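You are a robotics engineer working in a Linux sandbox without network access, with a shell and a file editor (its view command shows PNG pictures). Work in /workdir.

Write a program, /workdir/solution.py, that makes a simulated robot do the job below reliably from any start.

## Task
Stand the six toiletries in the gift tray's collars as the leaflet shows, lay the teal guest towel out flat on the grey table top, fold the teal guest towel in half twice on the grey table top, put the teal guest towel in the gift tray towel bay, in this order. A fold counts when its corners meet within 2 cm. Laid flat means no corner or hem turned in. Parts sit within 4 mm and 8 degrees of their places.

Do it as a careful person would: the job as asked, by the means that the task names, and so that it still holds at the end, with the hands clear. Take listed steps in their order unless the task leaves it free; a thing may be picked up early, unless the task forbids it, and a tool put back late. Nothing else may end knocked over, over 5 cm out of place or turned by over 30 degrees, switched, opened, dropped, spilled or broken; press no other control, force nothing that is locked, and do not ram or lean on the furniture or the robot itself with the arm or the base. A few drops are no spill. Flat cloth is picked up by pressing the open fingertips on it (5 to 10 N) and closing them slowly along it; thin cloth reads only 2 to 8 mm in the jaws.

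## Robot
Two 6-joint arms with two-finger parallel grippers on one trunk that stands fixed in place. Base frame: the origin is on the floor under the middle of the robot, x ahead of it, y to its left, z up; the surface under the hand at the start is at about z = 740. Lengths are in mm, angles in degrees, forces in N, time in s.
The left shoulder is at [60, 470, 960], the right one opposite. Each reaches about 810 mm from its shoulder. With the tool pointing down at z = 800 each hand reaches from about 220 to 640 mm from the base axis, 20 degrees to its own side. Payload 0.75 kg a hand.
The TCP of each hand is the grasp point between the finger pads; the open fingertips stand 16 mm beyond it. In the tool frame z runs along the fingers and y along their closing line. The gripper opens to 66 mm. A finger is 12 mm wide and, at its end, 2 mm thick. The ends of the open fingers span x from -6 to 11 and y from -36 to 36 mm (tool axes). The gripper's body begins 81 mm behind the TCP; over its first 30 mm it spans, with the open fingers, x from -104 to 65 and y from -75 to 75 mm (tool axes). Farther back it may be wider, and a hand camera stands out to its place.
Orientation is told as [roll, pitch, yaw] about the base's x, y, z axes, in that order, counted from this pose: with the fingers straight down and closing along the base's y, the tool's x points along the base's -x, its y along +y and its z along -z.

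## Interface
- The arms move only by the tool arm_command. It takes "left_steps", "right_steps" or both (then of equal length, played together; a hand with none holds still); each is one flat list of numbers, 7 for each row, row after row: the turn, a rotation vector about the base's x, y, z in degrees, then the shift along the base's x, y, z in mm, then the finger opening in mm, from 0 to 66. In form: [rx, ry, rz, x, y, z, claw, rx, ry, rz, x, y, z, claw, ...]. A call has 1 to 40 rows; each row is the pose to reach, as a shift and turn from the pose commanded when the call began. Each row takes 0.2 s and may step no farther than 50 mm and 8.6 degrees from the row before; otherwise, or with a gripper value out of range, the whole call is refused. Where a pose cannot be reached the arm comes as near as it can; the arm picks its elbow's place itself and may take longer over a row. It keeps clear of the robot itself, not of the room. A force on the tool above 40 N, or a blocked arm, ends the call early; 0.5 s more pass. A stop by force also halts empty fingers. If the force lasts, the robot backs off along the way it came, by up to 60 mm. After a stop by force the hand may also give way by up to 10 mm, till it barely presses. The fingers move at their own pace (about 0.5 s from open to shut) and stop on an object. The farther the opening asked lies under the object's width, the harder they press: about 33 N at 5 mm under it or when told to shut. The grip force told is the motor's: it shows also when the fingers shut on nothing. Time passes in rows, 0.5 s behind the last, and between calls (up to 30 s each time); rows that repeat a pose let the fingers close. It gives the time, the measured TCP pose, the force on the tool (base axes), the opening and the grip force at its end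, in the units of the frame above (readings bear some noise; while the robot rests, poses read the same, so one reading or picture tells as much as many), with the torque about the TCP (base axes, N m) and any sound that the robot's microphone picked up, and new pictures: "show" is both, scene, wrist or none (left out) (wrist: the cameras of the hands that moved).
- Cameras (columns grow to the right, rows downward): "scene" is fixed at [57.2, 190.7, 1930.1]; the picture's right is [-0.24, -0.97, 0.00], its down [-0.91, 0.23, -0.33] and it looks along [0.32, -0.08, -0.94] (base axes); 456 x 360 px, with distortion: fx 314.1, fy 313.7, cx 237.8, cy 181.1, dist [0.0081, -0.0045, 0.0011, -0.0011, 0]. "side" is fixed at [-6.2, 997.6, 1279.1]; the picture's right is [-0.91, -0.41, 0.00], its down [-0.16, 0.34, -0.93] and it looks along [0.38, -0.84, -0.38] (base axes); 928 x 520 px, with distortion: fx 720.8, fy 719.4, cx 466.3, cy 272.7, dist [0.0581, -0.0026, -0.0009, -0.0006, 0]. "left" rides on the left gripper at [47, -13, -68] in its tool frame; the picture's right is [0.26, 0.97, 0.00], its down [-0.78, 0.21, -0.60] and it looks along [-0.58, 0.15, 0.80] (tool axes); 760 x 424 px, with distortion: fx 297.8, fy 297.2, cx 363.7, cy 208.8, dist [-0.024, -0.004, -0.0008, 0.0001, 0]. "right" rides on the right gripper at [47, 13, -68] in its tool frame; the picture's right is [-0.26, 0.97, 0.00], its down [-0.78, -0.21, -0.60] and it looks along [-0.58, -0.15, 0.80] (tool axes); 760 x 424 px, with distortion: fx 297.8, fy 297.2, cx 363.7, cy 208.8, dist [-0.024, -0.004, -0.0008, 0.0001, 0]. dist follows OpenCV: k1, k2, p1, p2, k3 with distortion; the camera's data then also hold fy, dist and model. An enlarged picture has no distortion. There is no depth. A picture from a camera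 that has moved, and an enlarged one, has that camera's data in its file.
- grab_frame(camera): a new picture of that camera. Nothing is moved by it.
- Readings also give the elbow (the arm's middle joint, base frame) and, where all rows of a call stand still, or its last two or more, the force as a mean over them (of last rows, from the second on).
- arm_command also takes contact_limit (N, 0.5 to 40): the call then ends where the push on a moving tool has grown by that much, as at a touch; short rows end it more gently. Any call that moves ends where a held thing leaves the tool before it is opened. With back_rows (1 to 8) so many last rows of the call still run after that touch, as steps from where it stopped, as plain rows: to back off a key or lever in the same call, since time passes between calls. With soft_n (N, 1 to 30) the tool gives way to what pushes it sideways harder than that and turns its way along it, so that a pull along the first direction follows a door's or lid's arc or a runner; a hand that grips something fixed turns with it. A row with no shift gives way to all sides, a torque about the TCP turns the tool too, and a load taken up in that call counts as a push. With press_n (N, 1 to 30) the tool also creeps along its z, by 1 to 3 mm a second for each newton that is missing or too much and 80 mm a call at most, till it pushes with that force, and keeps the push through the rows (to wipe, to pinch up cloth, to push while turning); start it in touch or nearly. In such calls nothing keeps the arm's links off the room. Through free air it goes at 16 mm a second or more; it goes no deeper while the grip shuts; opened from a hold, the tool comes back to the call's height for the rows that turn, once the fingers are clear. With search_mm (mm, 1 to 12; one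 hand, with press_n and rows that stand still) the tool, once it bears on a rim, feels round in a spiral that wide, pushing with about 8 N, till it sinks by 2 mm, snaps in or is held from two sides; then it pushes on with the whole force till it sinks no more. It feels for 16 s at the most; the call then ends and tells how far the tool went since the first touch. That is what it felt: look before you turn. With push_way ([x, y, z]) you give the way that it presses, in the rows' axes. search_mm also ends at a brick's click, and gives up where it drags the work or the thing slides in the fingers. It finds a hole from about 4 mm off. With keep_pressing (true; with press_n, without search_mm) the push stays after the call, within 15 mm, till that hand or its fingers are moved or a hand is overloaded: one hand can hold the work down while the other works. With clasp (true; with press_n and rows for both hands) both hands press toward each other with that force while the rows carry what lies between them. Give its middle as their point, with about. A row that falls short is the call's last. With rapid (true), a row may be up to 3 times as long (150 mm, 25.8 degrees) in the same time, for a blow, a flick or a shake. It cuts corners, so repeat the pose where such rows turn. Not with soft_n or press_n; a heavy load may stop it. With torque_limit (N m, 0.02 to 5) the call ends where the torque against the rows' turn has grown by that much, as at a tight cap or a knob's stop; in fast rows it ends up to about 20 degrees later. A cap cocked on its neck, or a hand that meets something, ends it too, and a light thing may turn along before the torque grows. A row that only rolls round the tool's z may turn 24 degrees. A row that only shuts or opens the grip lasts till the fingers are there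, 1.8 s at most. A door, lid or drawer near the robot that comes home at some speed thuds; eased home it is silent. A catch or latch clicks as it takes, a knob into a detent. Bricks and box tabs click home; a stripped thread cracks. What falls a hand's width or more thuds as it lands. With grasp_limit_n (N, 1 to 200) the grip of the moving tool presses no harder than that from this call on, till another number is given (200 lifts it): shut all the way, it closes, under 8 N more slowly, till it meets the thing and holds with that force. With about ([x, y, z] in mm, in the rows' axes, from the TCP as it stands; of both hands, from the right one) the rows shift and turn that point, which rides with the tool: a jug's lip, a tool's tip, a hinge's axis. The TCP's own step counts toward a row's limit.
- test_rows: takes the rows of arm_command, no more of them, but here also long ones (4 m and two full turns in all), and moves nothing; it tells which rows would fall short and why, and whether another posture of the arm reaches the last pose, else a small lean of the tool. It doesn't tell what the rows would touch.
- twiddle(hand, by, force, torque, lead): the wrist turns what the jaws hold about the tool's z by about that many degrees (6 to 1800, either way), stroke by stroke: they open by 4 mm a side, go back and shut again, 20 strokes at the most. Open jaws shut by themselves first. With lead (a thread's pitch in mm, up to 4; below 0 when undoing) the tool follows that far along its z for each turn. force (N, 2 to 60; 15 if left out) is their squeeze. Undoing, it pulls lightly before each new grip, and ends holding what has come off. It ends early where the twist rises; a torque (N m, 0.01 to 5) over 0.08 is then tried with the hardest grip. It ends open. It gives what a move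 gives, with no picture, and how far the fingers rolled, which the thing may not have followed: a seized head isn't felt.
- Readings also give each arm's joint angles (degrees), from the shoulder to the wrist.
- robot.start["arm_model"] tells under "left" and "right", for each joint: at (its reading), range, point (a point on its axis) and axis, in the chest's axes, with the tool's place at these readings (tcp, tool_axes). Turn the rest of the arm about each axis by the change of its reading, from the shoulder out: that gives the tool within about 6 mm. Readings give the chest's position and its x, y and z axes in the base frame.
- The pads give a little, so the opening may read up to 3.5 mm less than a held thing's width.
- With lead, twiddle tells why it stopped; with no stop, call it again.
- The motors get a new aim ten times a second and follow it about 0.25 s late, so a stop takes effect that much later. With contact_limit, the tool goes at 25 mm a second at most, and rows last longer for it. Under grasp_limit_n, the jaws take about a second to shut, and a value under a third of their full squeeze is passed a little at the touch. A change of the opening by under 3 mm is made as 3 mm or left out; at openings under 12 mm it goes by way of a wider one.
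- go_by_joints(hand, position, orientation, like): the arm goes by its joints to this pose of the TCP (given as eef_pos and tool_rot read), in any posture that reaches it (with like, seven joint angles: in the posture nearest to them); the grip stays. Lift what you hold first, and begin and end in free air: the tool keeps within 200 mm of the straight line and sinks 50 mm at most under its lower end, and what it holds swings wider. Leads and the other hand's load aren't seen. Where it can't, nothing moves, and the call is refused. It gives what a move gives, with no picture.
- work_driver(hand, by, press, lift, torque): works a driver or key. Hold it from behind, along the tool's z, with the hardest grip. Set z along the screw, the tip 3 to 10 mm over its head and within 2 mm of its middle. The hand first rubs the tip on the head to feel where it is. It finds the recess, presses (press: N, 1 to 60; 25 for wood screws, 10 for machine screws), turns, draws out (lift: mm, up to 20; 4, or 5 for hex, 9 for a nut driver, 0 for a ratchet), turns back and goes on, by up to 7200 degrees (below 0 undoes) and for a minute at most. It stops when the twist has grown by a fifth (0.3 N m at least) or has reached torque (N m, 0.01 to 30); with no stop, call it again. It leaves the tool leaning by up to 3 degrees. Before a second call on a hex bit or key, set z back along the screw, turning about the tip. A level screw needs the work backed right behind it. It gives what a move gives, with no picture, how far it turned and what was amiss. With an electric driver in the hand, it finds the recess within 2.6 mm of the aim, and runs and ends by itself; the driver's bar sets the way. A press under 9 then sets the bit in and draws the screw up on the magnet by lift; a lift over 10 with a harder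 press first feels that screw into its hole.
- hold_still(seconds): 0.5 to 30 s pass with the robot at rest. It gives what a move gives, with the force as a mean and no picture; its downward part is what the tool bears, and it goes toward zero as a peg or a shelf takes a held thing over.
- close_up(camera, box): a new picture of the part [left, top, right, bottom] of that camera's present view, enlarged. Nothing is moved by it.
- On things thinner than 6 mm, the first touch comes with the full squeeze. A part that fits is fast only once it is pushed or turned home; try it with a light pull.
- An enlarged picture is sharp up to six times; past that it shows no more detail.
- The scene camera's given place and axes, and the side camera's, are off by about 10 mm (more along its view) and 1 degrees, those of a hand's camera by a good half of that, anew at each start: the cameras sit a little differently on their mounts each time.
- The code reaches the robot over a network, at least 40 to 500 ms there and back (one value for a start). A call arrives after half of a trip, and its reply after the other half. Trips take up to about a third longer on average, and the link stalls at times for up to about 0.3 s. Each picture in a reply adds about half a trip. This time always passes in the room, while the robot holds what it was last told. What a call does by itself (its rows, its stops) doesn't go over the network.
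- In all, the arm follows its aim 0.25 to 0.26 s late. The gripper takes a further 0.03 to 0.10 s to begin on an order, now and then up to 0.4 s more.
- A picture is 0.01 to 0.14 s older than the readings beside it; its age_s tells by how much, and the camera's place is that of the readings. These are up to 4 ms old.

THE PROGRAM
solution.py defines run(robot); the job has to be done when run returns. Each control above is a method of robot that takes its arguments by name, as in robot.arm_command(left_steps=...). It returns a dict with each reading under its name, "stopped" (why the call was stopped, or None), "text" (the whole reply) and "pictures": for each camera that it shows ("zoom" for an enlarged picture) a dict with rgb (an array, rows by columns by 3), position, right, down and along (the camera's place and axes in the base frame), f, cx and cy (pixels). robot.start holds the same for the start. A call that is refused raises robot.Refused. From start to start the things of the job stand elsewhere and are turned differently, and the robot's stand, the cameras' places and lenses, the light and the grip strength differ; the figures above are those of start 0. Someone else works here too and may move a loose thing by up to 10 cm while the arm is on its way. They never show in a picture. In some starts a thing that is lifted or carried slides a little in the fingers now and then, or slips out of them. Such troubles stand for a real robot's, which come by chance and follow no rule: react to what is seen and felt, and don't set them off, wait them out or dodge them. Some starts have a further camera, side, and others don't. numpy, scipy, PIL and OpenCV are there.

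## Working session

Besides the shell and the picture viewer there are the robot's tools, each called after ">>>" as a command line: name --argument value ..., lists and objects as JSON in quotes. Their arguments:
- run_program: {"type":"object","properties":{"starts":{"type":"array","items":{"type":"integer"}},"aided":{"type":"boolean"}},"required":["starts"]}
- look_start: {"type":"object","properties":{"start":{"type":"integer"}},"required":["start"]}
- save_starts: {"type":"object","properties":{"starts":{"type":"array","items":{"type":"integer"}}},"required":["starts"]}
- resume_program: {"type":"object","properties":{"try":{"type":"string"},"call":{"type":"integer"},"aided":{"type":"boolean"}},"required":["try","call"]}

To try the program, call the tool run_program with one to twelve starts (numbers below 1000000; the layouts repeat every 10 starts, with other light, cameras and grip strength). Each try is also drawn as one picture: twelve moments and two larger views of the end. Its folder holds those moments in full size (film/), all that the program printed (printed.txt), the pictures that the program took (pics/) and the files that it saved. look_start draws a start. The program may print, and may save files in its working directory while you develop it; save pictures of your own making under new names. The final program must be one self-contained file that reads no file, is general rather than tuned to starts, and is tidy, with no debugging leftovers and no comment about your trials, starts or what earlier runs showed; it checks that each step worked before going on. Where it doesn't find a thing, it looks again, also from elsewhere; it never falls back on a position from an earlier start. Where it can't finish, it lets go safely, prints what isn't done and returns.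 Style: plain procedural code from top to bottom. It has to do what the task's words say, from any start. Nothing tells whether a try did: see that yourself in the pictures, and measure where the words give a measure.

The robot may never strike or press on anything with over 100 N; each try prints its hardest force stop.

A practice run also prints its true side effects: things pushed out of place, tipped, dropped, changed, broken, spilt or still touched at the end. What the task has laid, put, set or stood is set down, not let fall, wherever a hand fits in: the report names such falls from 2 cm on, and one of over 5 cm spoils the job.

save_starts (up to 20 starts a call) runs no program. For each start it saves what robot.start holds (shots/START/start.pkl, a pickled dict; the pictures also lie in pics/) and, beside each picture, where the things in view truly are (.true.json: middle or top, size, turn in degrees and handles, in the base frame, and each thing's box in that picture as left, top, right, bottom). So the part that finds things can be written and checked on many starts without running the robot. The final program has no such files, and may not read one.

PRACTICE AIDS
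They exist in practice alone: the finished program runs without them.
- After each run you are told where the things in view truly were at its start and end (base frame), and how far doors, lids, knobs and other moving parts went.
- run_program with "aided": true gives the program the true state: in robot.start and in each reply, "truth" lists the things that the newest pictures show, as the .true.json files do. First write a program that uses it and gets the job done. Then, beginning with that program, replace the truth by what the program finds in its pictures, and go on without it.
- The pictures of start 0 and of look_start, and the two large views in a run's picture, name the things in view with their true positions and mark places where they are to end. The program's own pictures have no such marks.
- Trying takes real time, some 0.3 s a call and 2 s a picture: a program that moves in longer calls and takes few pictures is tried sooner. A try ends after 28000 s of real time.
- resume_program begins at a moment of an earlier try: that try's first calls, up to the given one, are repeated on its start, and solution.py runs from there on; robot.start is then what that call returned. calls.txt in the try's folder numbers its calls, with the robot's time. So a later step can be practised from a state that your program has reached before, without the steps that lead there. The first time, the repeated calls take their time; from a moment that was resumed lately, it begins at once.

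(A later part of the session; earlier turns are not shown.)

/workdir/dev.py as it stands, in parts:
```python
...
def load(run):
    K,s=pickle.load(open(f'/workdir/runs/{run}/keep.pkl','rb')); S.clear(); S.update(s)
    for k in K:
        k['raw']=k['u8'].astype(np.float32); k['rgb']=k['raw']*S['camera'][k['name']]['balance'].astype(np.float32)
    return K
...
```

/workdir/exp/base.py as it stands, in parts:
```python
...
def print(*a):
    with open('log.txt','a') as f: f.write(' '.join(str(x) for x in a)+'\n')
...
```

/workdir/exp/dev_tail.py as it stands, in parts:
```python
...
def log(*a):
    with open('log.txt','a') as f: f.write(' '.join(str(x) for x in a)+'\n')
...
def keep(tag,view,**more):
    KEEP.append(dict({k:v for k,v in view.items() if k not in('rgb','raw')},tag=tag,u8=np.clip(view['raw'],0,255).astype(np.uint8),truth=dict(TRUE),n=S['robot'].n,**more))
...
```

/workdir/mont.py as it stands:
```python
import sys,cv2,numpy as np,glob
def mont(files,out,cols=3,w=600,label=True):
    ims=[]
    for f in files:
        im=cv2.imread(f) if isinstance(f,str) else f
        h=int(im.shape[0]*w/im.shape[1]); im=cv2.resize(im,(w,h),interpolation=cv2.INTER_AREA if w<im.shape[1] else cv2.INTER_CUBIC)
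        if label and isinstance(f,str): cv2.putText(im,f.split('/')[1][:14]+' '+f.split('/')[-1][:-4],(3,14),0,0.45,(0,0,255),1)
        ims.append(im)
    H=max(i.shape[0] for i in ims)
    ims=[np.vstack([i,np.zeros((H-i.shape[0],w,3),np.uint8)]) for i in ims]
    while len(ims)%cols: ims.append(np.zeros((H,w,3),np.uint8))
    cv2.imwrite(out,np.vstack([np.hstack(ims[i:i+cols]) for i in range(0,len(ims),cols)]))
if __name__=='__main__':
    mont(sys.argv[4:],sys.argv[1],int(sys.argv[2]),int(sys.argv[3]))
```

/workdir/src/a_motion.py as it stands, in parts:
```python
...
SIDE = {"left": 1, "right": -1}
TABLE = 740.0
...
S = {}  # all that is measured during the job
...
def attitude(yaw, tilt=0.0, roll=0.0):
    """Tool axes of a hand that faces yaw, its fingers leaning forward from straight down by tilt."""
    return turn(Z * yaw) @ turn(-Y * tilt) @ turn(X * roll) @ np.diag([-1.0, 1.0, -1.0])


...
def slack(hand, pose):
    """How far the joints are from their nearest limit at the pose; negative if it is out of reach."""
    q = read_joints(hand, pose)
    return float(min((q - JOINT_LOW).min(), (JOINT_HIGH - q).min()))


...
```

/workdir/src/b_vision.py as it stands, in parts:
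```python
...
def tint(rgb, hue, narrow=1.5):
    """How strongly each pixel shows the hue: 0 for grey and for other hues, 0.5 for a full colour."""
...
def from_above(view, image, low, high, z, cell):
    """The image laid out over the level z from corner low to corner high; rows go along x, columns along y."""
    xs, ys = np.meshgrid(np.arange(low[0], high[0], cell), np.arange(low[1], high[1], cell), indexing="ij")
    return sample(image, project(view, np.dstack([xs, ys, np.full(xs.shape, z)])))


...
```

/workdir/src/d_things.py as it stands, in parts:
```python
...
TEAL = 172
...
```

```bash
cd /workdir; sed -n '/^#473 /,/^#527 /p' runs/048_start5/log.txt | sed -E "s/F=\[[^]]*\]//g; s/ g=[-0-9.]+//g; s/ +/ /g; s/move<together<//; s/<lay_flat<towel_trial//" | cut -c1-170; ls runs | tail -30 | tr '\n' ' '; nproc
```

```text
#473 grab_frame right look<look_<survey_towel<survey_<lay_flat
SHOW [[317, 340, 743], [177, 209, 743], [245, -105, 744], [361, -1, 743]] open 0.69 top 801.0 hems [(185, 19)]
MARK 473
 hold [[(array([311., 319.]), -110, 0), (array([255., -81.]), 88, 0)], 370.0]
#474 t=715 real=1059 pinch<pinch_ l n=10 [311. 340.4 817.9] o=66.1 r n=10 [ 248.6 -108.9 816.7] o=66.1 
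#475 grab_frame left look<look_<sight_vertex<sight_vertex_<pinch
 sight left [318. 339.3 740. ] -> [320.7 340. 740. ] true [317. 340. 743.]
#476 grab_frame right look<look_<sight_vertex<sight_vertex_<pinch
 sight right [ 253.9 -103.3 740. ] -> [ 253.2 -103.8 740. ] true [ 245. -105. 744.]
#477 t=717 real=1066 pinch<pinch_ l n=4 [315.2 319.3 761.9] o=40.0 r n=4 [254.6 -82.5 761. ] o=40.0 
#478 t=718 real=1069 pinch<pinch_ l n=3 [312.1 319.4 745.7] o=40.0 r n=3 [253.5 -81.1 746.1] o=40.0 
#479 t=720 real=1074 press<pinch<pinch_<lay_flat l n=5 [312.4 319.7 742.9] o=40.0 r n=5 [254.9 -77.3 742.2] o=40.0 {'press_n': 7, 'push_way': [0, 0, -1]} 
#480 grab_frame left look<look_<sight_vertex<sight_vertex_<pinch
 sight left [320.7 340. 740. ] -> [320.3 340.8 740. ] true [317. 340. 743.]
#481 grab_frame right look<look_<sight_vertex<sight_vertex_<pinch
 sight right [ 253.2 -103.8 740. ] -> [ 254.4 -100.8 740. ] true [ 246. -101. 743.]
#482 t=728 real=1126 press<pinch<pinch_<lay_flat l n=10 [312.4 318.9 743.3] o=5.3 r n=10 [255.5 -74. 742.3] o=4.2 {'press_n': 7, 'push_way': [0, 0, -1]} 
#483 t=729 real=1134 set_claws<pinch<pinch_<lay_flat l n=2 [312.4 318.8 743.4] o=5.3 r n=2 [255.5 -74. 742.3] o=4.2 
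 bites [43, 44] [5.3, 4.2]
#484 t=731 real=1143 spread_out<lay_flat l n=5 [308.3 321. 848.2] o=4.5 r n=5 [255. -78. 840.6] o=4.2 
#485 t=734 real=1156 sweep<spread_out l n=13 [ 352.6 276.7 1145.4] o=4.5 r n=13 [ 349.7 -12.1 1144.3] o=4.2 
#486 t=735 real=1160 apart<stretch<stretch_<spread_out l n=1 [ 355.3 281.2 1144.9] o=4.5 r n=1 [ 351.5 -21.5 1151.1] o=4.2 
#487 t=736 real=1163 apart<stretch<stretch_<spread_out l n=1 [ 355. 291.8 1145.2] o=4.5 r n=1 [ 351.7 -31.5 1152.5] o=4.2 
#488 t=737 real=1166 apart<stretch<stretch_<spread_out l n=1 [ 355.9 301.6 1145.5] o=4.5 r n=1 [ 351.4 -42.2 1152.6] o=4.2 
#489 t=738 real=1170 apart<stretch<stretch_<spread_out l n=1 [ 355.8 311.5 1146. ] o=4.5 r n=1 [ 352.7 -52.3 1153.3] o=4.2 
#490 t=738 real=1173 apart<stretch<stretch_<spread_out l n=1 [ 355.1 321.8 1146.3] o=4.5 r n=1 [ 352.3 -61.9 1153.4] o=4.2 
#491 t=739 real=1177 apart<stretch<stretch_<spread_out l n=1 [ 356. 332. 1146.5] o=4.5 r n=1 [ 353.2 -72.8 1154.7] o=4.2 
#492 t=740 real=1181 apart<stretch<stretch_<spread_out l n=1 [ 356. 342.1 1146.7] o=4.5 r n=1 [ 352.7 -83.1 1155.2] o=3.9 
#493 t=741 real=1185 apart<stretch<stretch_<spread_out l n=1 [ 355.1 352.2 1146.5] o=4.5 r n=1 [ 353. -92.6 1155.3] o=3.9 
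#494 t=742 real=1189 apart<stretch<stretch_<spread_out l n=1 [ 355. 352.3 1146.4] o=4.5 r n=1 [ 352.9 -92.6 1155.1] o=3.9 
#495 grab_frame scene tc<stretch_<spread_out
 taut 445 [[358, 372, 1157], [341, 159, 951], [344, -119, 1155], [337, 81, 951]]
#496 t=746 real=1211 sweep<spread_out l n=15 [ 219.4 353.5 1088.6] o=4.5 r n=15 [ 222.7 -94.3 1091.1] o=3.9 
#497 t=750 real=1228 sweep<spread_out l n=18 [490.1 352.8 746.6] o=4.5 r n=18 [488.7 -97.8 749. ] o=3.9 
#498 t=752 real=1233 release<release_ l n=4 [490. 354.5 747.5] o=42.6 r n=4 [491.7 -98.3 750.5] o=41.4 
#499 t=753 real=1237 release<release_ l n=5 [491.4 355.9 816.8] o=42.6 r n=5 [491.2 -99.3 815. ] o=41.4 
#500 t=756 real=1240 move<stand_off<survey_towel<survey_ l n=11 [ 303.9 417.1 1157.6] o=66.1 r n=11 [ 303.3 -153. 1160.4] o=65.5 
#501 grab_frame left look<look_<survey_towel<survey_<lay_flat
#502 grab_frame right look<look_<survey_towel<survey_<lay_flat
SHOW [[504, 369, 752], [329, 165, 743], [500, -106, 763], [321, 87, 743]] open 0.53 top 763.0 hems []
MARK 502
 hold [[(array([504., 349.]), 68, 0), (array([350., 90.]), 25, 30)], 370.0]
#503 t=764 real=1248 pinch<pinch_ l n=30 [488.8 330.3 810.6] o=66.1 r n=30 [328.2 72.1 809.4] o=65.5 
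#504 grab_frame left look<look_<sight_vertex<sight_vertex_<pinch
 sight left [512.1 369.2 740. ] -> [511.6 373.7 740. ] true [504. 369. 752.]
#505 grab_frame right look<look_<sight_vertex<sight_vertex_<pinch
 sight right [328.7 86. 740. ] -> [326.7 84.2 740. ] true [321. 87. 743.]
#506 t=766 real=1252 pinch<pinch_ l n=4 [503.3 354. 761.1] o=40.0 r n=4 [349. 87.2 761. ] o=39.5 
#507 t=767 real=1255 pinch<pinch_ l n=3 [503. 353. 746.4] o=40.0 r n=3 [348.1 90.8 748.3] o=39.5 
#508 t=769 real=1260 press<pinch<pinch_<lay_flat l n=5 [504.9 352.5 743.4] o=39.5 r n=5 [349.3 93.8 745.9] o=39.8 {'press_n': 7, 'push_way': [0, 0, -1]} 
#509 grab_frame left look<look_<sight_vertex<sight_vertex_<pinch
 sight left [511.6 373.7 740. ] -> [513.6 369.9 740. ] true [508. 368. 746.]
#510 grab_frame right look<look_<sight_vertex<sight_vertex_<pinch
 sight right [326.7 84.2 740. ] -> [319.4 84.3 740. ] true [322. 90. 743.]
#511 t=773 real=1275 press<pinch<pinch_<lay_flat l n=10 [507.3 350.9 743.4] o=3.6 r n=10 [351.6 96.8 745.4] o=3.6 {'press_n': 7, 'push_way': [0, 0, -1]} 
#512 t=774 real=1279 set_claws<pinch<pinch_<lay_flat l n=2 [507.3 350.9 743.4] o=3.6 r n=2 [351.6 96.8 745.3] o=3.6 
 bites [39, 51] [3.6, 3.6]
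#513 t=775 real=1285 spread_out<lay_flat l n=5 [498.6 352.1 837.9] o=3.6 r n=5 [348.1 91. 831. ] o=3.4 
#514 t=779 real=1297 sweep<spread_out l n=14 [ 354.3 263.1 1155. ] o=3.4 r n=14 [ 351.5 4.3 1155.8] o=3.4 
#515 t=780 real=1299 apart<stretch<stretch_<spread_out l n=1 [ 356.8 267.6 1152.4] o=3.4 r n=1 [ 351.9 -5.8 1161.8] o=3.4 
#516 t=780 real=1302 apart<stretch<stretch_<spread_out l n=1 [ 357.5 277.7 1152.9] o=3.4 r n=1 [ 352.6 -16.1 1161.7] o=3.4 
#517 t=781 real=1305 apart<stretch<stretch_<spread_out l n=1 [ 356.2 284.8 1152.4] o=3.4 r n=1 [ 348.5 -23.1 1161.4] o=3.4 
#518 t=782 real=1308 apart<stretch<stretch_<spread_out l n=1 [ 353.6 288.6 1152.7] o=3.4 r n=1 [ 343.6 -27.6 1160.6] o=3.4 
#519 t=783 real=1311 apart<stretch<stretch_<spread_out l n=1 [ 352.6 286.3 1155. ] o=3.4 r n=1 [ 346. -26. 1168.4] o=3.4 
#520 grab_frame scene tc<stretch_<spread_out
 taut 313 [[352, 300, 1171], [337, 18, 1103], [360, -100, 926], [323, -39, 1166]]
#521 t=787 real=1326 sweep<spread_out l n=15 [ 488.1 284.8 1080.6] o=3.4 r n=15 [ 486.7 -24.1 1075. ] o=3.4 
#522 t=791 real=1342 sweep<spread_out l n=16 [236.9 289.1 761.3] o=3.4 r n=16 [234.4 -29.1 767.7] o=3.4 
#523 t=797 real=1362 release<release_ l n=4 [235. 294.2 763.5] o=42.3 r n=4 [234.9 -38.1 764.1] o=42.3 
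#524 t=799 real=1365 release<release_ l n=5 [236.1 294.6 831.9] o=42.3 r n=5 [235.6 -35.6 833.8] o=42.3 
#525 t=806 real=1372 move<stand_off<survey_towel<survey_ l n=31 [ 306.4 417.5 1148.4] o=66.1 r n=31 [ 310.1 -155.6 1153.5] o=66.1 
#526 grab_frame left look<look_<survey_towel<survey_<lay_flat
#527 grab_frame right look<look_<survey_towel<survey_<lay_flat
029_start8 030_start8 031_start8 032_start8 033_start8 034_start8 035_start8 036_start8 037_start8 038_start8 039_start8 040_start8 041_start8 042_start8 043_start8 044_start8 045_start8 046_start8 047_start8 048_start0 048_start1 048_start2 048_start3 048_start4 048_start5 048_start6 048_start7 048_start8 048_start9 049_start0 2
```

```bash
cd /workdir; cat > t37.py <<'E'
exec(open('dev.py').read())
ims=[]
for i in range(10):
    K,s=pickle.load(open(f'runs/048_start{i}/keep.pkl','rb')); S.update(s); M=[k for k in K if 'map' in k]
    for j,k in enumerate(M):
        C=k['C'][:,:2]; d=np.linalg.norm(C[:,None]-C,axis=2)
        if (d[0,2]>425 and d[1,3]<150) or (d[1,3]>425 and d[0,2]<150):
            if j and np.abs(M[j-1]['C']-k['C']).max()<25: continue
            mid=C.mean(0); print(i,j,k['n'],d[0,2].round(),d[1,3].round(),k['C'][:,2])
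            for v in k['views']:
                m=np.nan_to_num(from_above(v,v['u8'].astype(np.float32),mid-[150,260],mid+[150,260],TABLE+6,1.2))
                g=m[...,1]; med=np.median(g[tint(m,TEAL)>0.05]); im=np.clip(128+(g-med)/med*500,0,255).astype(np.uint8)
                im=cv2.cvtColor(np.ascontiguousarray(im[::-1,::-1]),cv2.COLOR_GRAY2BGR); cv2.putText(im,f'{i}:{j} {v["name"]}',(5,24),0,.7,(0,0,255),2)
                for n,c in enumerate(C): cv2.putText(im,str(n),(int((mid[1]+260-c[1])/1.2),int((mid[0]+150-c[0])/1.2)),0,.6,(0,0,255),2)
                ims.append(im)
mont(ims,'v/a.png',4,470)
E
python3 t37.py
```

```text
0 15 654 472.0 74.0 [757. 752. 753. 745.]
0 21 752 456.0 102.0 [743. 743. 762. 743.]
0 22 784 471.0 60.0 [769. 743. 764. 750.]
0 23 800 468.0 60.0 [766. 743. 758. 751.]
2 37 1332 80.0 435.0 [745. 745. 749. 743.]
2 38 1360 70.0 448.0 [745. 744. 750. 749.]
2 42 1462 433.0 130.0 [751. 743. 743. 743.]
2 43 1495 468.0 71.0 [754. 747. 749. 743.]
2 51 1641 476.0 72.0 [745. 743. 758. 754.]
3 7 468 467.0 55.0 [752. 743. 743. 743.]
3 8 484 463.0 56.0 [753. 743. 746. 743.]
3 35 1104 472.0 66.0 [762. 743. 743. 743.]
4 9 493 462.0 108.0 [745. 755. 758. 743.]
4 18 686 455.0 21.0 [745. 744. 743. 743.]
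4 20 743 112.0 426.0 [743. 743. 746. 746.]
5 9 502 475.0 78.0 [752. 743. 763. 743.]
5 10 527 435.0 80.0 [746. 754. 744. 762.]
5 11 553 430.0 89.0 [743. 756. 744. 754.]
5 13 605 434.0 130.0 [743. 743. 744. 758.]
5 14 623 436.0 128.0 [746. 743. 743. 743.]
6 2 425 474.0 69.0 [743. 743. 748. 743.]
6 14 669 445.0 38.0 [748. 748. 743. 743.]
7 11 596 465.0 89.0 [746. 755. 752. 751.]
7 12 627 457.0 88.0 [743. 757. 750. 745.]
7 13 644 444.0 17.0 [752. 746. 744. 743.]
7 14 661 448.0 23.0 [748. 743. 744. 743.]
7 15 692 448.0 83.0 [744. 743. 745. 743.]
7 16 709 469.0 56.0 [754. 743. 747. 743.]
7 22 849 75.0 444.0 [748. 759. 744. 743.]
8 15 545 456.0 58.0 [743. 745. 751. 745.]
9 2 390 466.0 102.0 [760. 743. 757. 749.]
```

View /workdir/v/a.png

```text
read_image /workdir/v/a.png failed: ret.returncode=1, ret.stderr=b'convert: the picture is 1880x4320 pixels; each side may be at most 4096\n'
```

```bash
cd /workdir; sed -i 's/if (d\[0,2\]>425 and d\[1,3\]<150) or (d\[1,3\]>425 and d\[0,2\]<150):/if max(d[0,2],d[1,3])>452 and min(d[0,2],d[1,3])<150:/; s/mont(ims,.v\/a.png.,4,470)/mont(ims,"v\/a.png",6,330)/' t37.py; python3 t37.py >/dev/null
```

```text
(no output)
```

View /workdir/v/a.png

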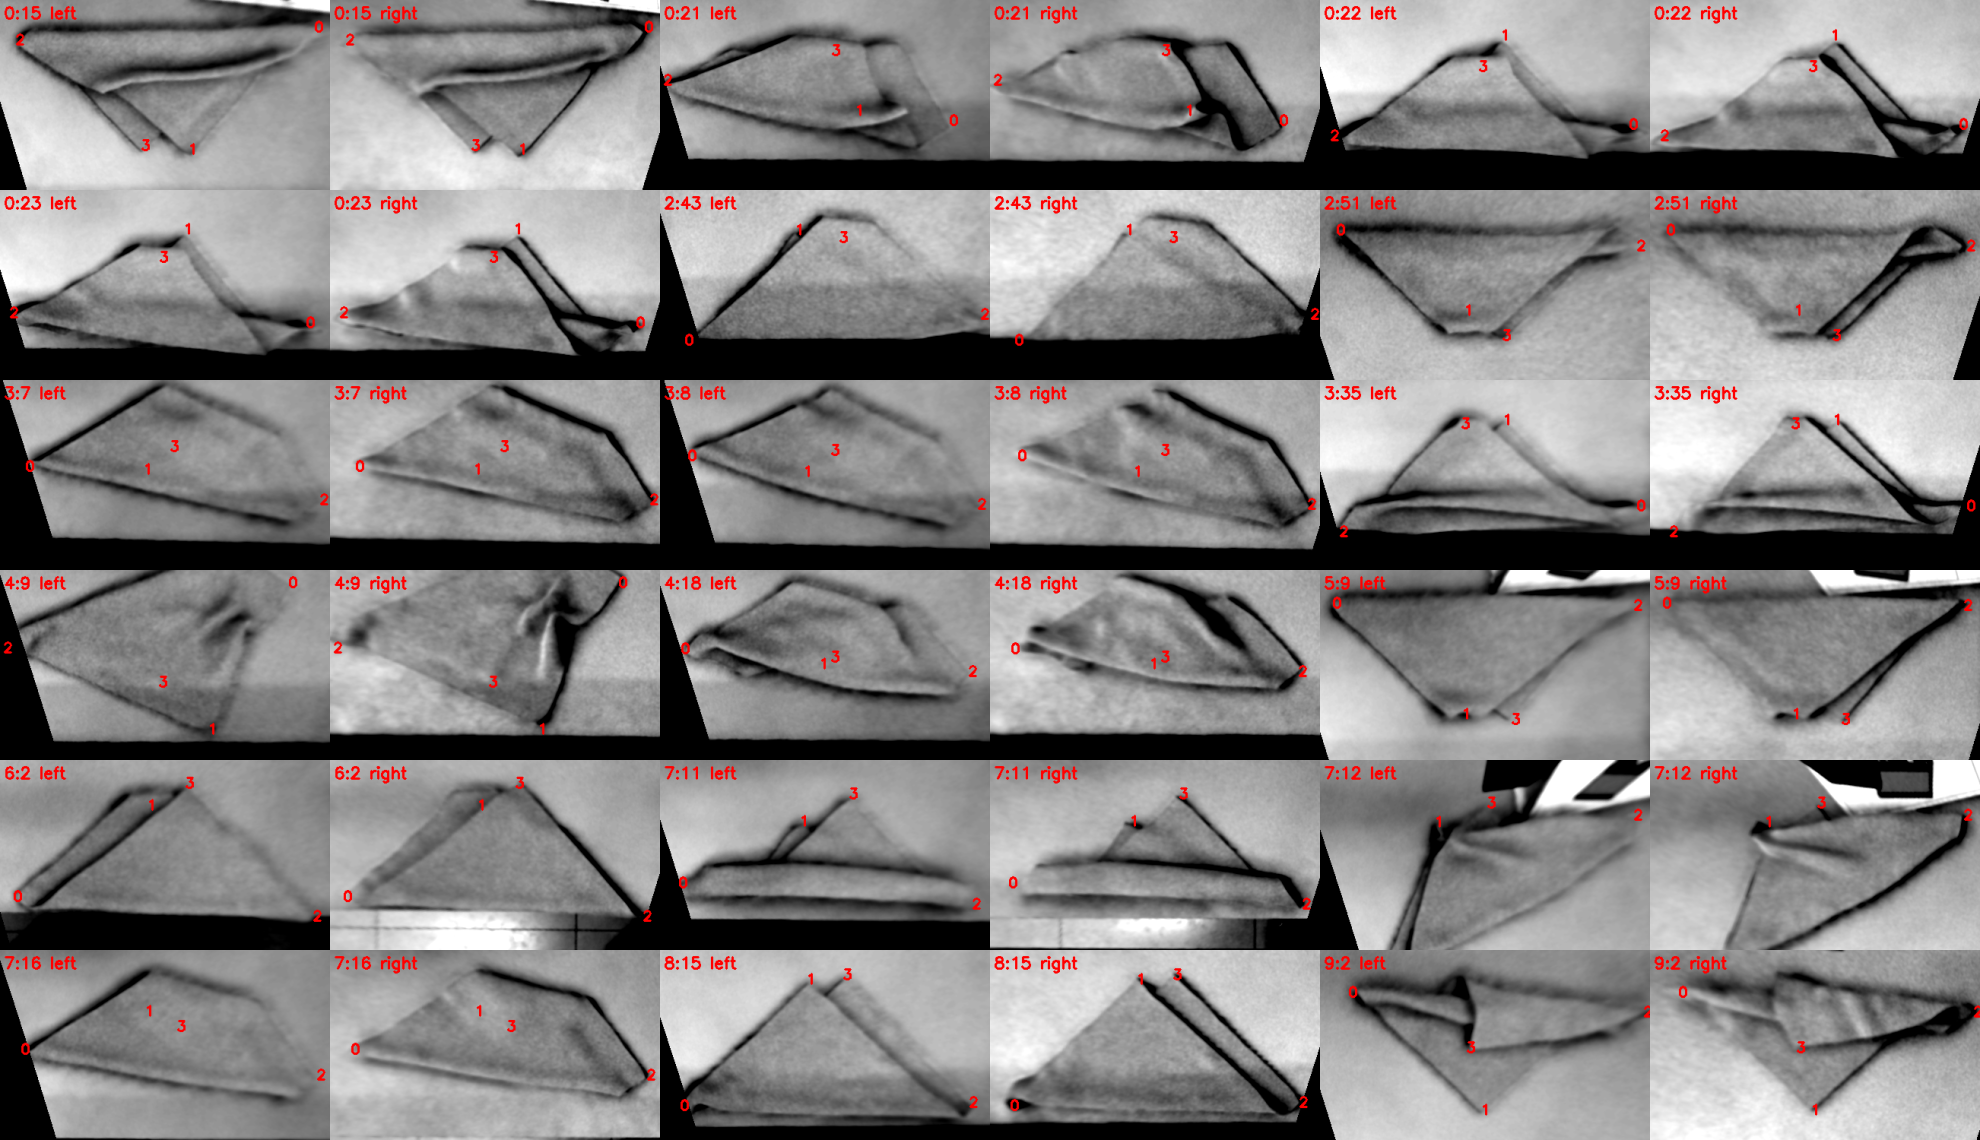

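```bash
cd /workdir; cat > t38.py <<'E'
exec(open('dev.py').read()); import re
ims=[]
for i in range(10):
    K,s=pickle.load(open(f'runs/048_start{i}/keep.pkl','rb')); S.update(s); M=[k for k in K if 'map' in k]
    for j,k in enumerate(M):
        area=cv2.contourArea(k['loop'][:,:2].astype(np.float32))/295/355
        if area>0.68 and not (j and np.abs(M[j-1]['C']-k['C']).max()<25):
            C=k['C'][:,:2]; mid=np.array([390,130]); gs=[]
            for v in k['views']:
                m=np.nan_to_num(from_above(v,v['u8'].astype(np.float32),mid-[220,260],mid+[220,260],TABLE+6,1.6))
                g=m[...,1]; med=np.median(g[tint(m,TEAL)>0.05]); gs.append(np.where(g>5,np.clip(128+(g-med)/med*400,0,255),255))
            im=cv2.cvtColor(np.ascontiguousarray(np.min(gs,0).astype(np.uint8)[::-1,::-1]),cv2.COLOR_GRAY2BGR); px=lambda c:(int((mid[1]+260-c[1])/1.6),int((mid[0]+220-c[0])/1.6))
            cv2.putText(im,f'{i}:{j} {area:.2f}',(5,24),0,.7,(0,0,255),2)
            for p in k['loop'][::2]: cv2.circle(im,px(p),0,(0,255,255),-1)
            for n,c in enumerate(C): cv2.circle(im,px(c),3,(0,0,255),-1)
            for p,c in zip(k.get('hold',[]),'LR'): cv2.putText(im,c,(px(p)[0]-8,px(p)[1]+8),0,.7,(255,128,0),2)
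            ims.append(im)
print(len(ims)); mont(ims[:56],'v/a.png',8,245)
E
python3 t38.py
```

```text
45
```

View /workdir/v/a.png

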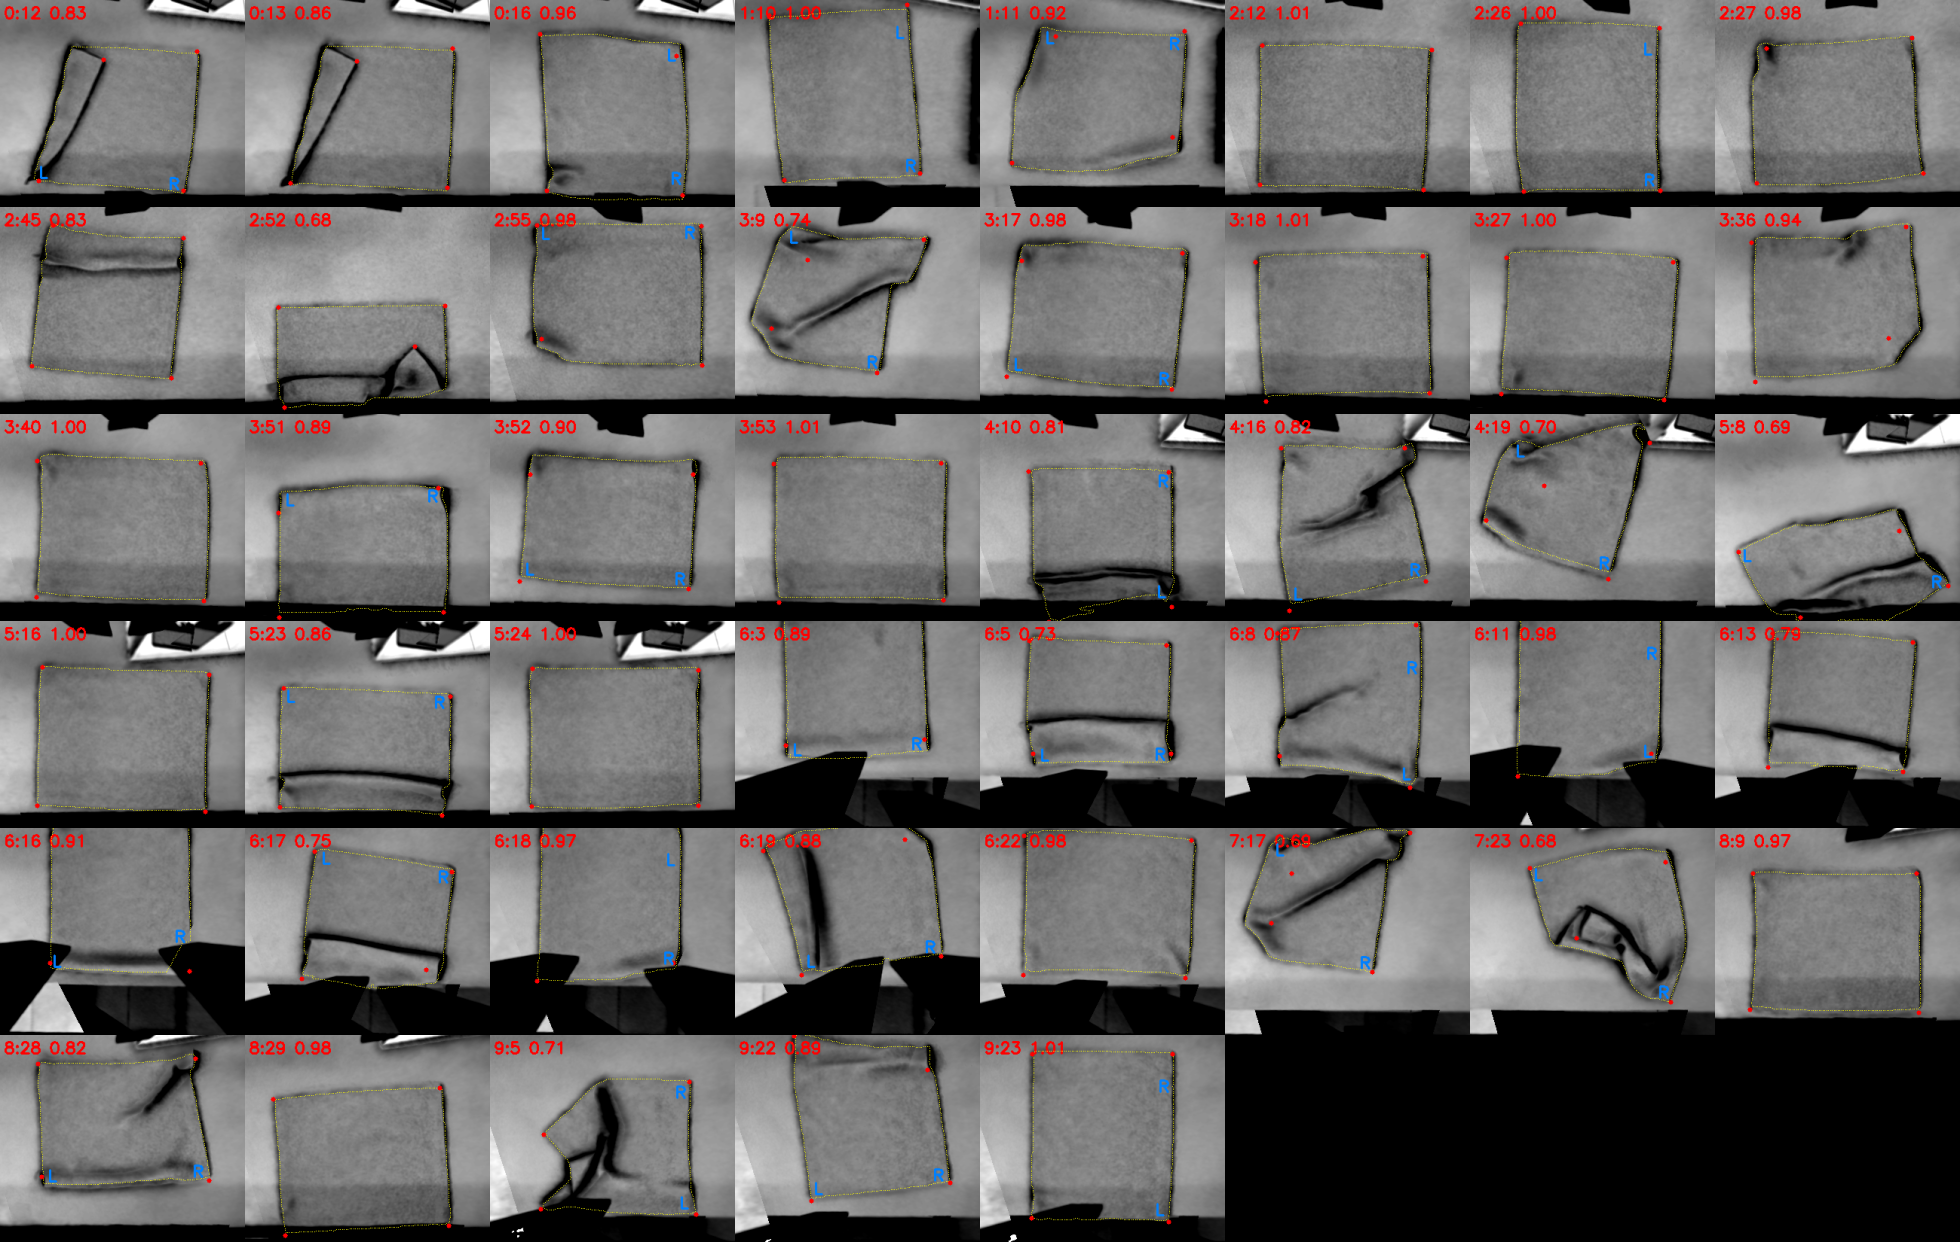

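```bash
cd /workdir; cat > t39.py <<'E'
import re,numpy as np
for i in range(10):
    L=open(f'runs/048_start{i}/log.txt').read().split('===== flatten',1)[1].splitlines(); sw=[]; hold=None
    for l in L:
        if 'sweep<spread_out' in l: sw.append([np.array(m.split(),float) for m in re.findall(r'n=\d+ \[([^\]]*)\]',l)])
        if l.startswith('   bites'): b=l
        if l.startswith('   hold'): hold=l[-6:]
        if l.startswith('SHOW') and 'none' not in l:
            C=np.array(eval(l[5:l.index(' open')])); o=float(re.search(r'open ([0-9.]+)',l).group(1))
            if o>0.9 and len(sw)>=3 and '290' in hold:
                e=sw[-1]; s=sw[-2]; away=e[0][0]>s[0][0]; c=[C[np.linalg.norm(C-p,axis=1).argmin()] for p in e]
                print(i,o,'away' if away else 'toward','start',s[0][0].round(),'end',[p.round().tolist() for p in e],'corner-hand',[(k-p)[:2].round().tolist() for k,p in zip(c,e)],'xs',np.sort(C[:,0]),b.strip())
            sw=[]
E
python3 t39.py; grep -n "trunk_gap\|obstacles(" src/*.py | grep -v "^src/[hijk]"; grep -n -A16 "^def towel_map" src/*.py; grep -n "MAP_LOW =\|MAP_LOW, MAP\|^TEAL\|TEAL =" src/*.py
```

```text
1 0.93 away start 251.0 end [[521.0, 265.0, 749.0], [520.0, -10.0, 753.0]] corner-hand [[12.0, -35.0], [24.0, -34.0]] xs [263 318 533 544] bites [30, 39] [5.5, 5.5]
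2 1.0 toward start 540.0 end [[243.0, 288.0, 764.0], [240.0, -21.0, 768.0]] corner-hand [[-25.0, 27.0], [-34.0, -10.0]] xs [206 218 503 513] bites [41, 47] [3.9, 4.3]
2 0.98 away start 216.0 end [[500.0, 269.0, 751.0], [503.0, -12.0, 753.0]] corner-hand [[7.0, 12.0], [26.0, -17.0]] xs [220 242 507 529] bites [25, 42] [4.3, 7.4]
2 1.0 toward start 542.0 end [[241.0, 287.0, 769.0], [237.0, -24.0, 759.0]] corner-hand [[-25.0, 24.0], [-24.0, -18.0]] xs [213 216 509 509] bites [37, 38] [4.3, 5.1]
3 0.97 away start 214.0 end [[500.0, 288.0, 749.0], [499.0, -31.0, 751.0]] corner-hand [[-5.0, 14.0], [13.0, -9.0]] xs [222 250 495 512] bites [37, 36] [6.9, 5.7]
3 1.0 toward start 543.0 end [[240.0, 282.0, 766.0], [239.0, -23.0, 768.0]] corner-hand [[-43.0, 21.0], [-25.0, -21.0]] xs [197 214 493 506] bites [37, 39] [4.2, 5.7]
3 1.0 toward start 539.0 end [[241.0, 278.0, 766.0], [236.0, -18.0, 771.0]] corner-hand [[-29.0, 44.0], [-36.0, -4.0]] xs [200 212 492 502] bites [38, 37] [4.2, 4.2]
3 0.99 away start 216.0 end [[498.0, 266.0, 748.0], [499.0, -8.0, 751.0]] corner-hand [[12.0, 45.0], [7.0, -28.0]] xs [213 220 506 510] bites [36, 24] [4.2, 3.9]
3 1.0 toward start 541.0 end [[240.0, 284.0, 761.0], [238.0, -26.0, 767.0]] corner-hand [[-31.0, 13.0], [-24.0, -26.0]] xs [209 214 504 506] bites [36, 37] [4.2, 4.2]
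5 1.0 away start 224.0 end [[489.0, 276.0, 748.0], [489.0, -21.0, 752.0]] corner-hand [[23.0, 24.0], [6.0, -33.0]] xs [205 217 495 512] bites [36, 32] [5.3, 3.4]
5 0.99 away start 225.0 end [[488.0, 277.0, 748.0], [486.0, -24.0, 749.0]] corner-hand [[20.0, 22.0], [20.0, -29.0]] xs [215 218 506 508] bites [34, 35] [6.2, 4.5]
6 1.0 toward start 643.0 end [[330.0, 277.0, 762.0], [324.0, -19.0, 761.0]] corner-hand [[-32.0, 21.0], [-33.0, -27.0]] xs [291 298 583 594] bites [39, 40] [4.2, 4.0]
8 0.99 away start 222.0 end [[497.0, 270.0, 747.0], [498.0, -16.0, 752.0]] corner-hand [[16.0, 40.0], [16.0, -22.0]] xs [218 224 513 514] bites [34, 35] [4.3, 4.3]
8 1.0 toward start 546.0 end [[240.0, 285.0, 765.0], [237.0, -28.0, 767.0]] corner-hand [[-56.0, 19.0], [-33.0, -15.0]] xs [184 204 473 497] bites [39, 40] [5.4, 5.6]
src/e_room.py:22:def obstacles(but=None, heap=True):
src/e_room.py:43:def trunk_gap(pose):
src/e_room.py:76:    start, boxes, points = hand_pose(hand), hand_boxes(hand, S["arm"][hand]["claw"]), obstacles()
src/e_room.py:90:    if max(margins) < 0 or clearance(goal, boxes, obstacles(heap=False)) <= 0:
src/g_items.py:28:    if spare < 3 or min(trunk_gap(hand_at), trunk_gap(hover(name, pose, hand_at))) < -10:
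src/g_items.py:36:            + max(0, 15 - clearance(hand_at, boxes, S["heap"])) / 5 + max(0, 15 - trunk_gap(hand_at)) / 8)
src/g_items.py:59:    found, points = [], obstacles(name, heap=False)
src/g_items.py:203:    taken = np.r_[obstacles(name), placed(S["tray"], block(*[np.arange(-120, 121, 40)] * 2, (0,)))]
src/g_items.py:213:    points, best = obstacles(name, heap=False), (np.inf, None)
src/g_items.py:287:            if clearance(chain(pose, inverse(S["held"][hand][1])), hand_boxes(hand, opening(hand)), obstacles()) > 3:
src/d_things.py:236:def towel_map(views, z, cell):
src/d_things.py-237-    """Which cells of the level z show the towel in all the views that see them."""
src/d_things.py-238-    layers = []
src/d_things.py-239-    for view in views:
src/d_things.py-240-        teal = tint(view["rgb"], TEAL, 2.0)
src/d_things.py-241-        blind = behind_fingers(view) if view["name"] in HANDS else (view["rgb"].max(-1) < 75) & (teal < 0.03)
src/d_things.py-242-        layers.append(from_above(view, np.where(blind, np.nan, teal), MAP_LOW, MAP_HIGH, z, cell))
src/d_things.py-243-    cloth = np.nan_to_num(np.fmin.reduce(layers)) > 0.035
src/d_things.py-244-    count, labels, stats, _ = cv2.connectedComponentsWithStats(cloth.astype(np.uint8))
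src/d_things.py-245-    return labels == 1 + stats[1:, cv2.CC_STAT_AREA].argmax() if count > 1 else cloth
src/d_things.py:232:TEAL = 172
src/d_things.py:233:MAP_LOW, MAP_HIGH = np.array([80.0, -700]), np.array([860.0, 640])
src/d_things.py:242:        layers.append(from_above(view, np.where(blind, np.nan, teal), MAP_LOW, MAP_HIGH, z, cell))
```

```bash
cd /workdir; cat sub.py dev.py; sed -n 15,75p src/g_items.py; cat > t40.py <<'E'
exec(open('dev.py').read())
K,s=pickle.load(open('runs/048_start6/keep.pkl','rb')); S.update(s); print(S['arm']['left']['links'])
for x in (290,320,350,400):
  for z in (1100,1150):
    print(x,z,[[round(slack(h,(np.array([x,y+SIDE[h]*290,z]),attitude(-SIDE[h]*88,t)))) for t in (0,10,20)] for h,y in (('left',130),('left',-120),('right',160),('right',100),('right',-120))])
E
python3 t40.py
```

```text
def sub(f,a,b):
    s=open(f).read(); assert s.count(a)==1,(f,a,s.count(a)); open(f,'w').write(s.replace(a,b))
def cut(f,a,z,b):
    s=open(f).read(); i=s.index(a); j=s.index(z,i+1) if z else len(s); open(f,'w').write(s[:i]+b+s[j:])
import pickle,types,sys,glob,time
exec(''.join(open(f).read() for f in sorted(glob.glob('/workdir/src/[a-y]_*.py'))))
np.set_printoptions(suppress=True,linewidth=200,precision=2)
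def tr(r,name):
    for t in r.get('truth') or []:
        if t['name']==name: return t
def boot(start):
    rb=types.SimpleNamespace(start=start); set_up_arms(rb); set_up_cameras(rb); return rb
def draw(view,sets,k=1):
    im=np.clip(view['rgb'],0,255).astype(np.uint8)[...,::-1].copy()
    if k!=1: im=cv2.resize(im,None,fx=k,fy=k,interpolation=cv2.INTER_CUBIC)
    for P,c in sets:
        if len(P)==0: continue
        for u in (project(view,P)+.5)*k-.5:
            if np.abs(u).max()<5000: cv2.circle(im,(int(u[0]*16),int(u[1]*16)),12,c,-1,cv2.LINE_AA,4)
    return im
from mont import mont
NAMES={'bath foam':'small bath foam bottle','soap':'rose soap carton','shower gel':'small shower gel bottle','bath oil':'bath oil vial','lip balm':'lip balm stick','body butter':'body butter jar','towel':'teal guest towel','tray':'gift tray','leaflet':'gift set leaflet'}
def load(run):
    K,s=pickle.load(open(f'/workdir/runs/{run}/keep.pkl','rb')); S.clear(); S.update(s)
    for k in K:
        k['raw']=k['u8'].astype(np.float32); k['rgb']=k['raw']*S['camera'][k['name']]['balance'].astype(np.float32)
    return K
import json
def state(run):
    S.clear(); S.update(pickle.load(open(f'/workdir/runs/{run}/state.pkl','rb')))
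def pic(run,f,name=None,op=None):
    p=json.load(open(f'/workdir/runs/{run}/pics/{f}.json')); p['rgb']=cv2.imread(f'/workdir/runs/{run}/pics/{f}.png')[...,::-1].copy()
    v=view_of(name or f.split('_')[1],p)
    if op is not None: v['opening']=op
    return v
    return min(66.0, span(name, pose, axes) + 26)


def hover(name, pose, hand_at):
    """The pose from which the hand comes down on the item, and sees it."""
    point, axes = hand_at
    clear = max(placed(pose, item_points(name))[:, 2].max() + 20, TABLE + 85)
    return point - unit(axes[:, 2] - Z) * (clear - point[2]) / -unit(axes[:, 2] - Z)[2] + 12 * axes[:, 0], axes


def reach_cost(hand, name, pose, hand_at, points):
    """How awkward it is for the open hand to be on the item like this; None if it cannot be."""
    spare = min(slack(hand, hand_at), slack(hand, hover(name, pose, hand_at)))
    if spare < 3 or min(trunk_gap(hand_at), trunk_gap(hover(name, pose, hand_at))) < -10:
        return None
    boxes = hand_boxes(None, gape(name, pose, hand_at[1]))
    room = min(clearance(here, boxes, points) for here in (hand_at, hover(name, pose, hand_at)))
    if room < 3 or clearance(hand_at, [(boxes[0][0], PALM)], S["heap"]) < 3:
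        return None
    failures = sum(length(step_between(hand_at, other)) < 25 for other in S["failed poses"])
    return (abs(read_joints(hand, hand_at)[5]) / 60 + max(0, 25 - room) / 5 + max(0, 15 - spare) / 6 + 6 * failures
            + max(0, 15 - clearance(hand_at, boxes, S["heap"])) / 5 + max(0, 15 - trunk_gap(hand_at)) / 8)


def by_towel(name, pose):
    return (np.linalg.norm((S["heap"] - pose[0])[:, :2], axis=1) < ITEMS[name]["size"][0] / 2 + 30).any()


def grasps(hand, name, pose):
    """The poses in which the hand can take the item, as (cost, pose), the best first."""
    item, options = ITEMS[name], []
    if abs(pose[1][2, 2]) > 0.9:
        yaws = [(yaw, 0) for yaw in range(0, 360, 15)]
        if name == "soap":
            yaws = [(bearing(pose[1][:, 0]) + yaw, 7 * bool(yaw % 180)) for yaw in range(0, 360, 90)]
        height = min(item["size"][2] - 12, 55) if by_towel(name, pose) else item["grip"]
        pad = middle_of(name, pose) + Z * (height + 6 - item["size"][2] / 2)
        tilts = ((20, 0), (8, 1), (32, 1.5)) if pose[1][2, 2] > 0 else ((45, 0), (30, 2))
        options = [(pad, attitude(yaw, tilt), cost + more) for yaw, more in yaws for tilt, cost in tilts]
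    else:
        pad, head = placed(pose, Z * max(0.62 * item["size"][2], 33)), bearing(pose[1][:, 2])
        pad[2] = max(pad[2], placed(pose, item_points(name))[:, 2].min() + 12)
        options = [(pad, attitude(head + about, tilt), cost) for about, tilt, cost in
                   ((180, 45, 0), (0, -35, 0), (0, -25, 3), (180, 20, 12), (180, 0, 12), (0, 0, 12), (0, 20, 12))]
    found, points = [], obstacles(name, heap=False)
    for pad, axes, extra in options:
        hand_at = pad + 6 * axes[:, 2], axes
        cost = reach_cost(hand, name, pose, hand_at, points)
        if cost is not None:
            found.append((cost + extra, hand_at))
    return sorted(found, key=lambda entry: entry[0])


def around(name, pose, margin):
    half = np.array(ITEMS[name]["size"]) / 2 + margin
    return placed(pose, block((-half[0], half[0]), (-half[1], half[1]), (-margin / 2, 2 * half[2] - margin)))


def hidden_by_items(view, but):
    """The pixels that items nearer to the camera than the one named may hide."""
    mask, eye = np.zeros(view["size"][::-1], bool), view["pose"][0]
(305.8241651668488, 299.9889331292073, 215.77141937724727)
290 1100 [[20, 21, 21], [19, 28, 38], [19, 30, 41], [22, 31, 40], [22, 24, 25]]
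290 1150 [[10, 12, 12], [7, 18, 28], [6, 19, 31], [11, 21, 30], [13, 15, 16]]
320 1100 [[21, 22, 22], [17, 27, 37], [17, 28, 39], [21, 30, 39], [23, 25, 26]]
320 1150 [[11, 13, 13], [5, 16, 27], [3, 17, 29], [9, 20, 29], [13, 16, 17]]
350 1100 [[21, 22, 23], [15, 25, 35], [14, 26, 37], [19, 29, 37], [23, 25, 26]]
350 1150 [[11, 13, 14], [2, 14, 25], [-7, 13, 26], [7, 18, 27], [14, 16, 17]]
400 1100 [[20, 22, 23], [10, 21, 31], [3, 21, 33], [15, 25, 34], [23, 25, 26]]
400 1150 [[10, 12, 13], [-14, 8, 20], [-14, -14, 17], [-1, 12, 23], [12, 14, 16]]
```

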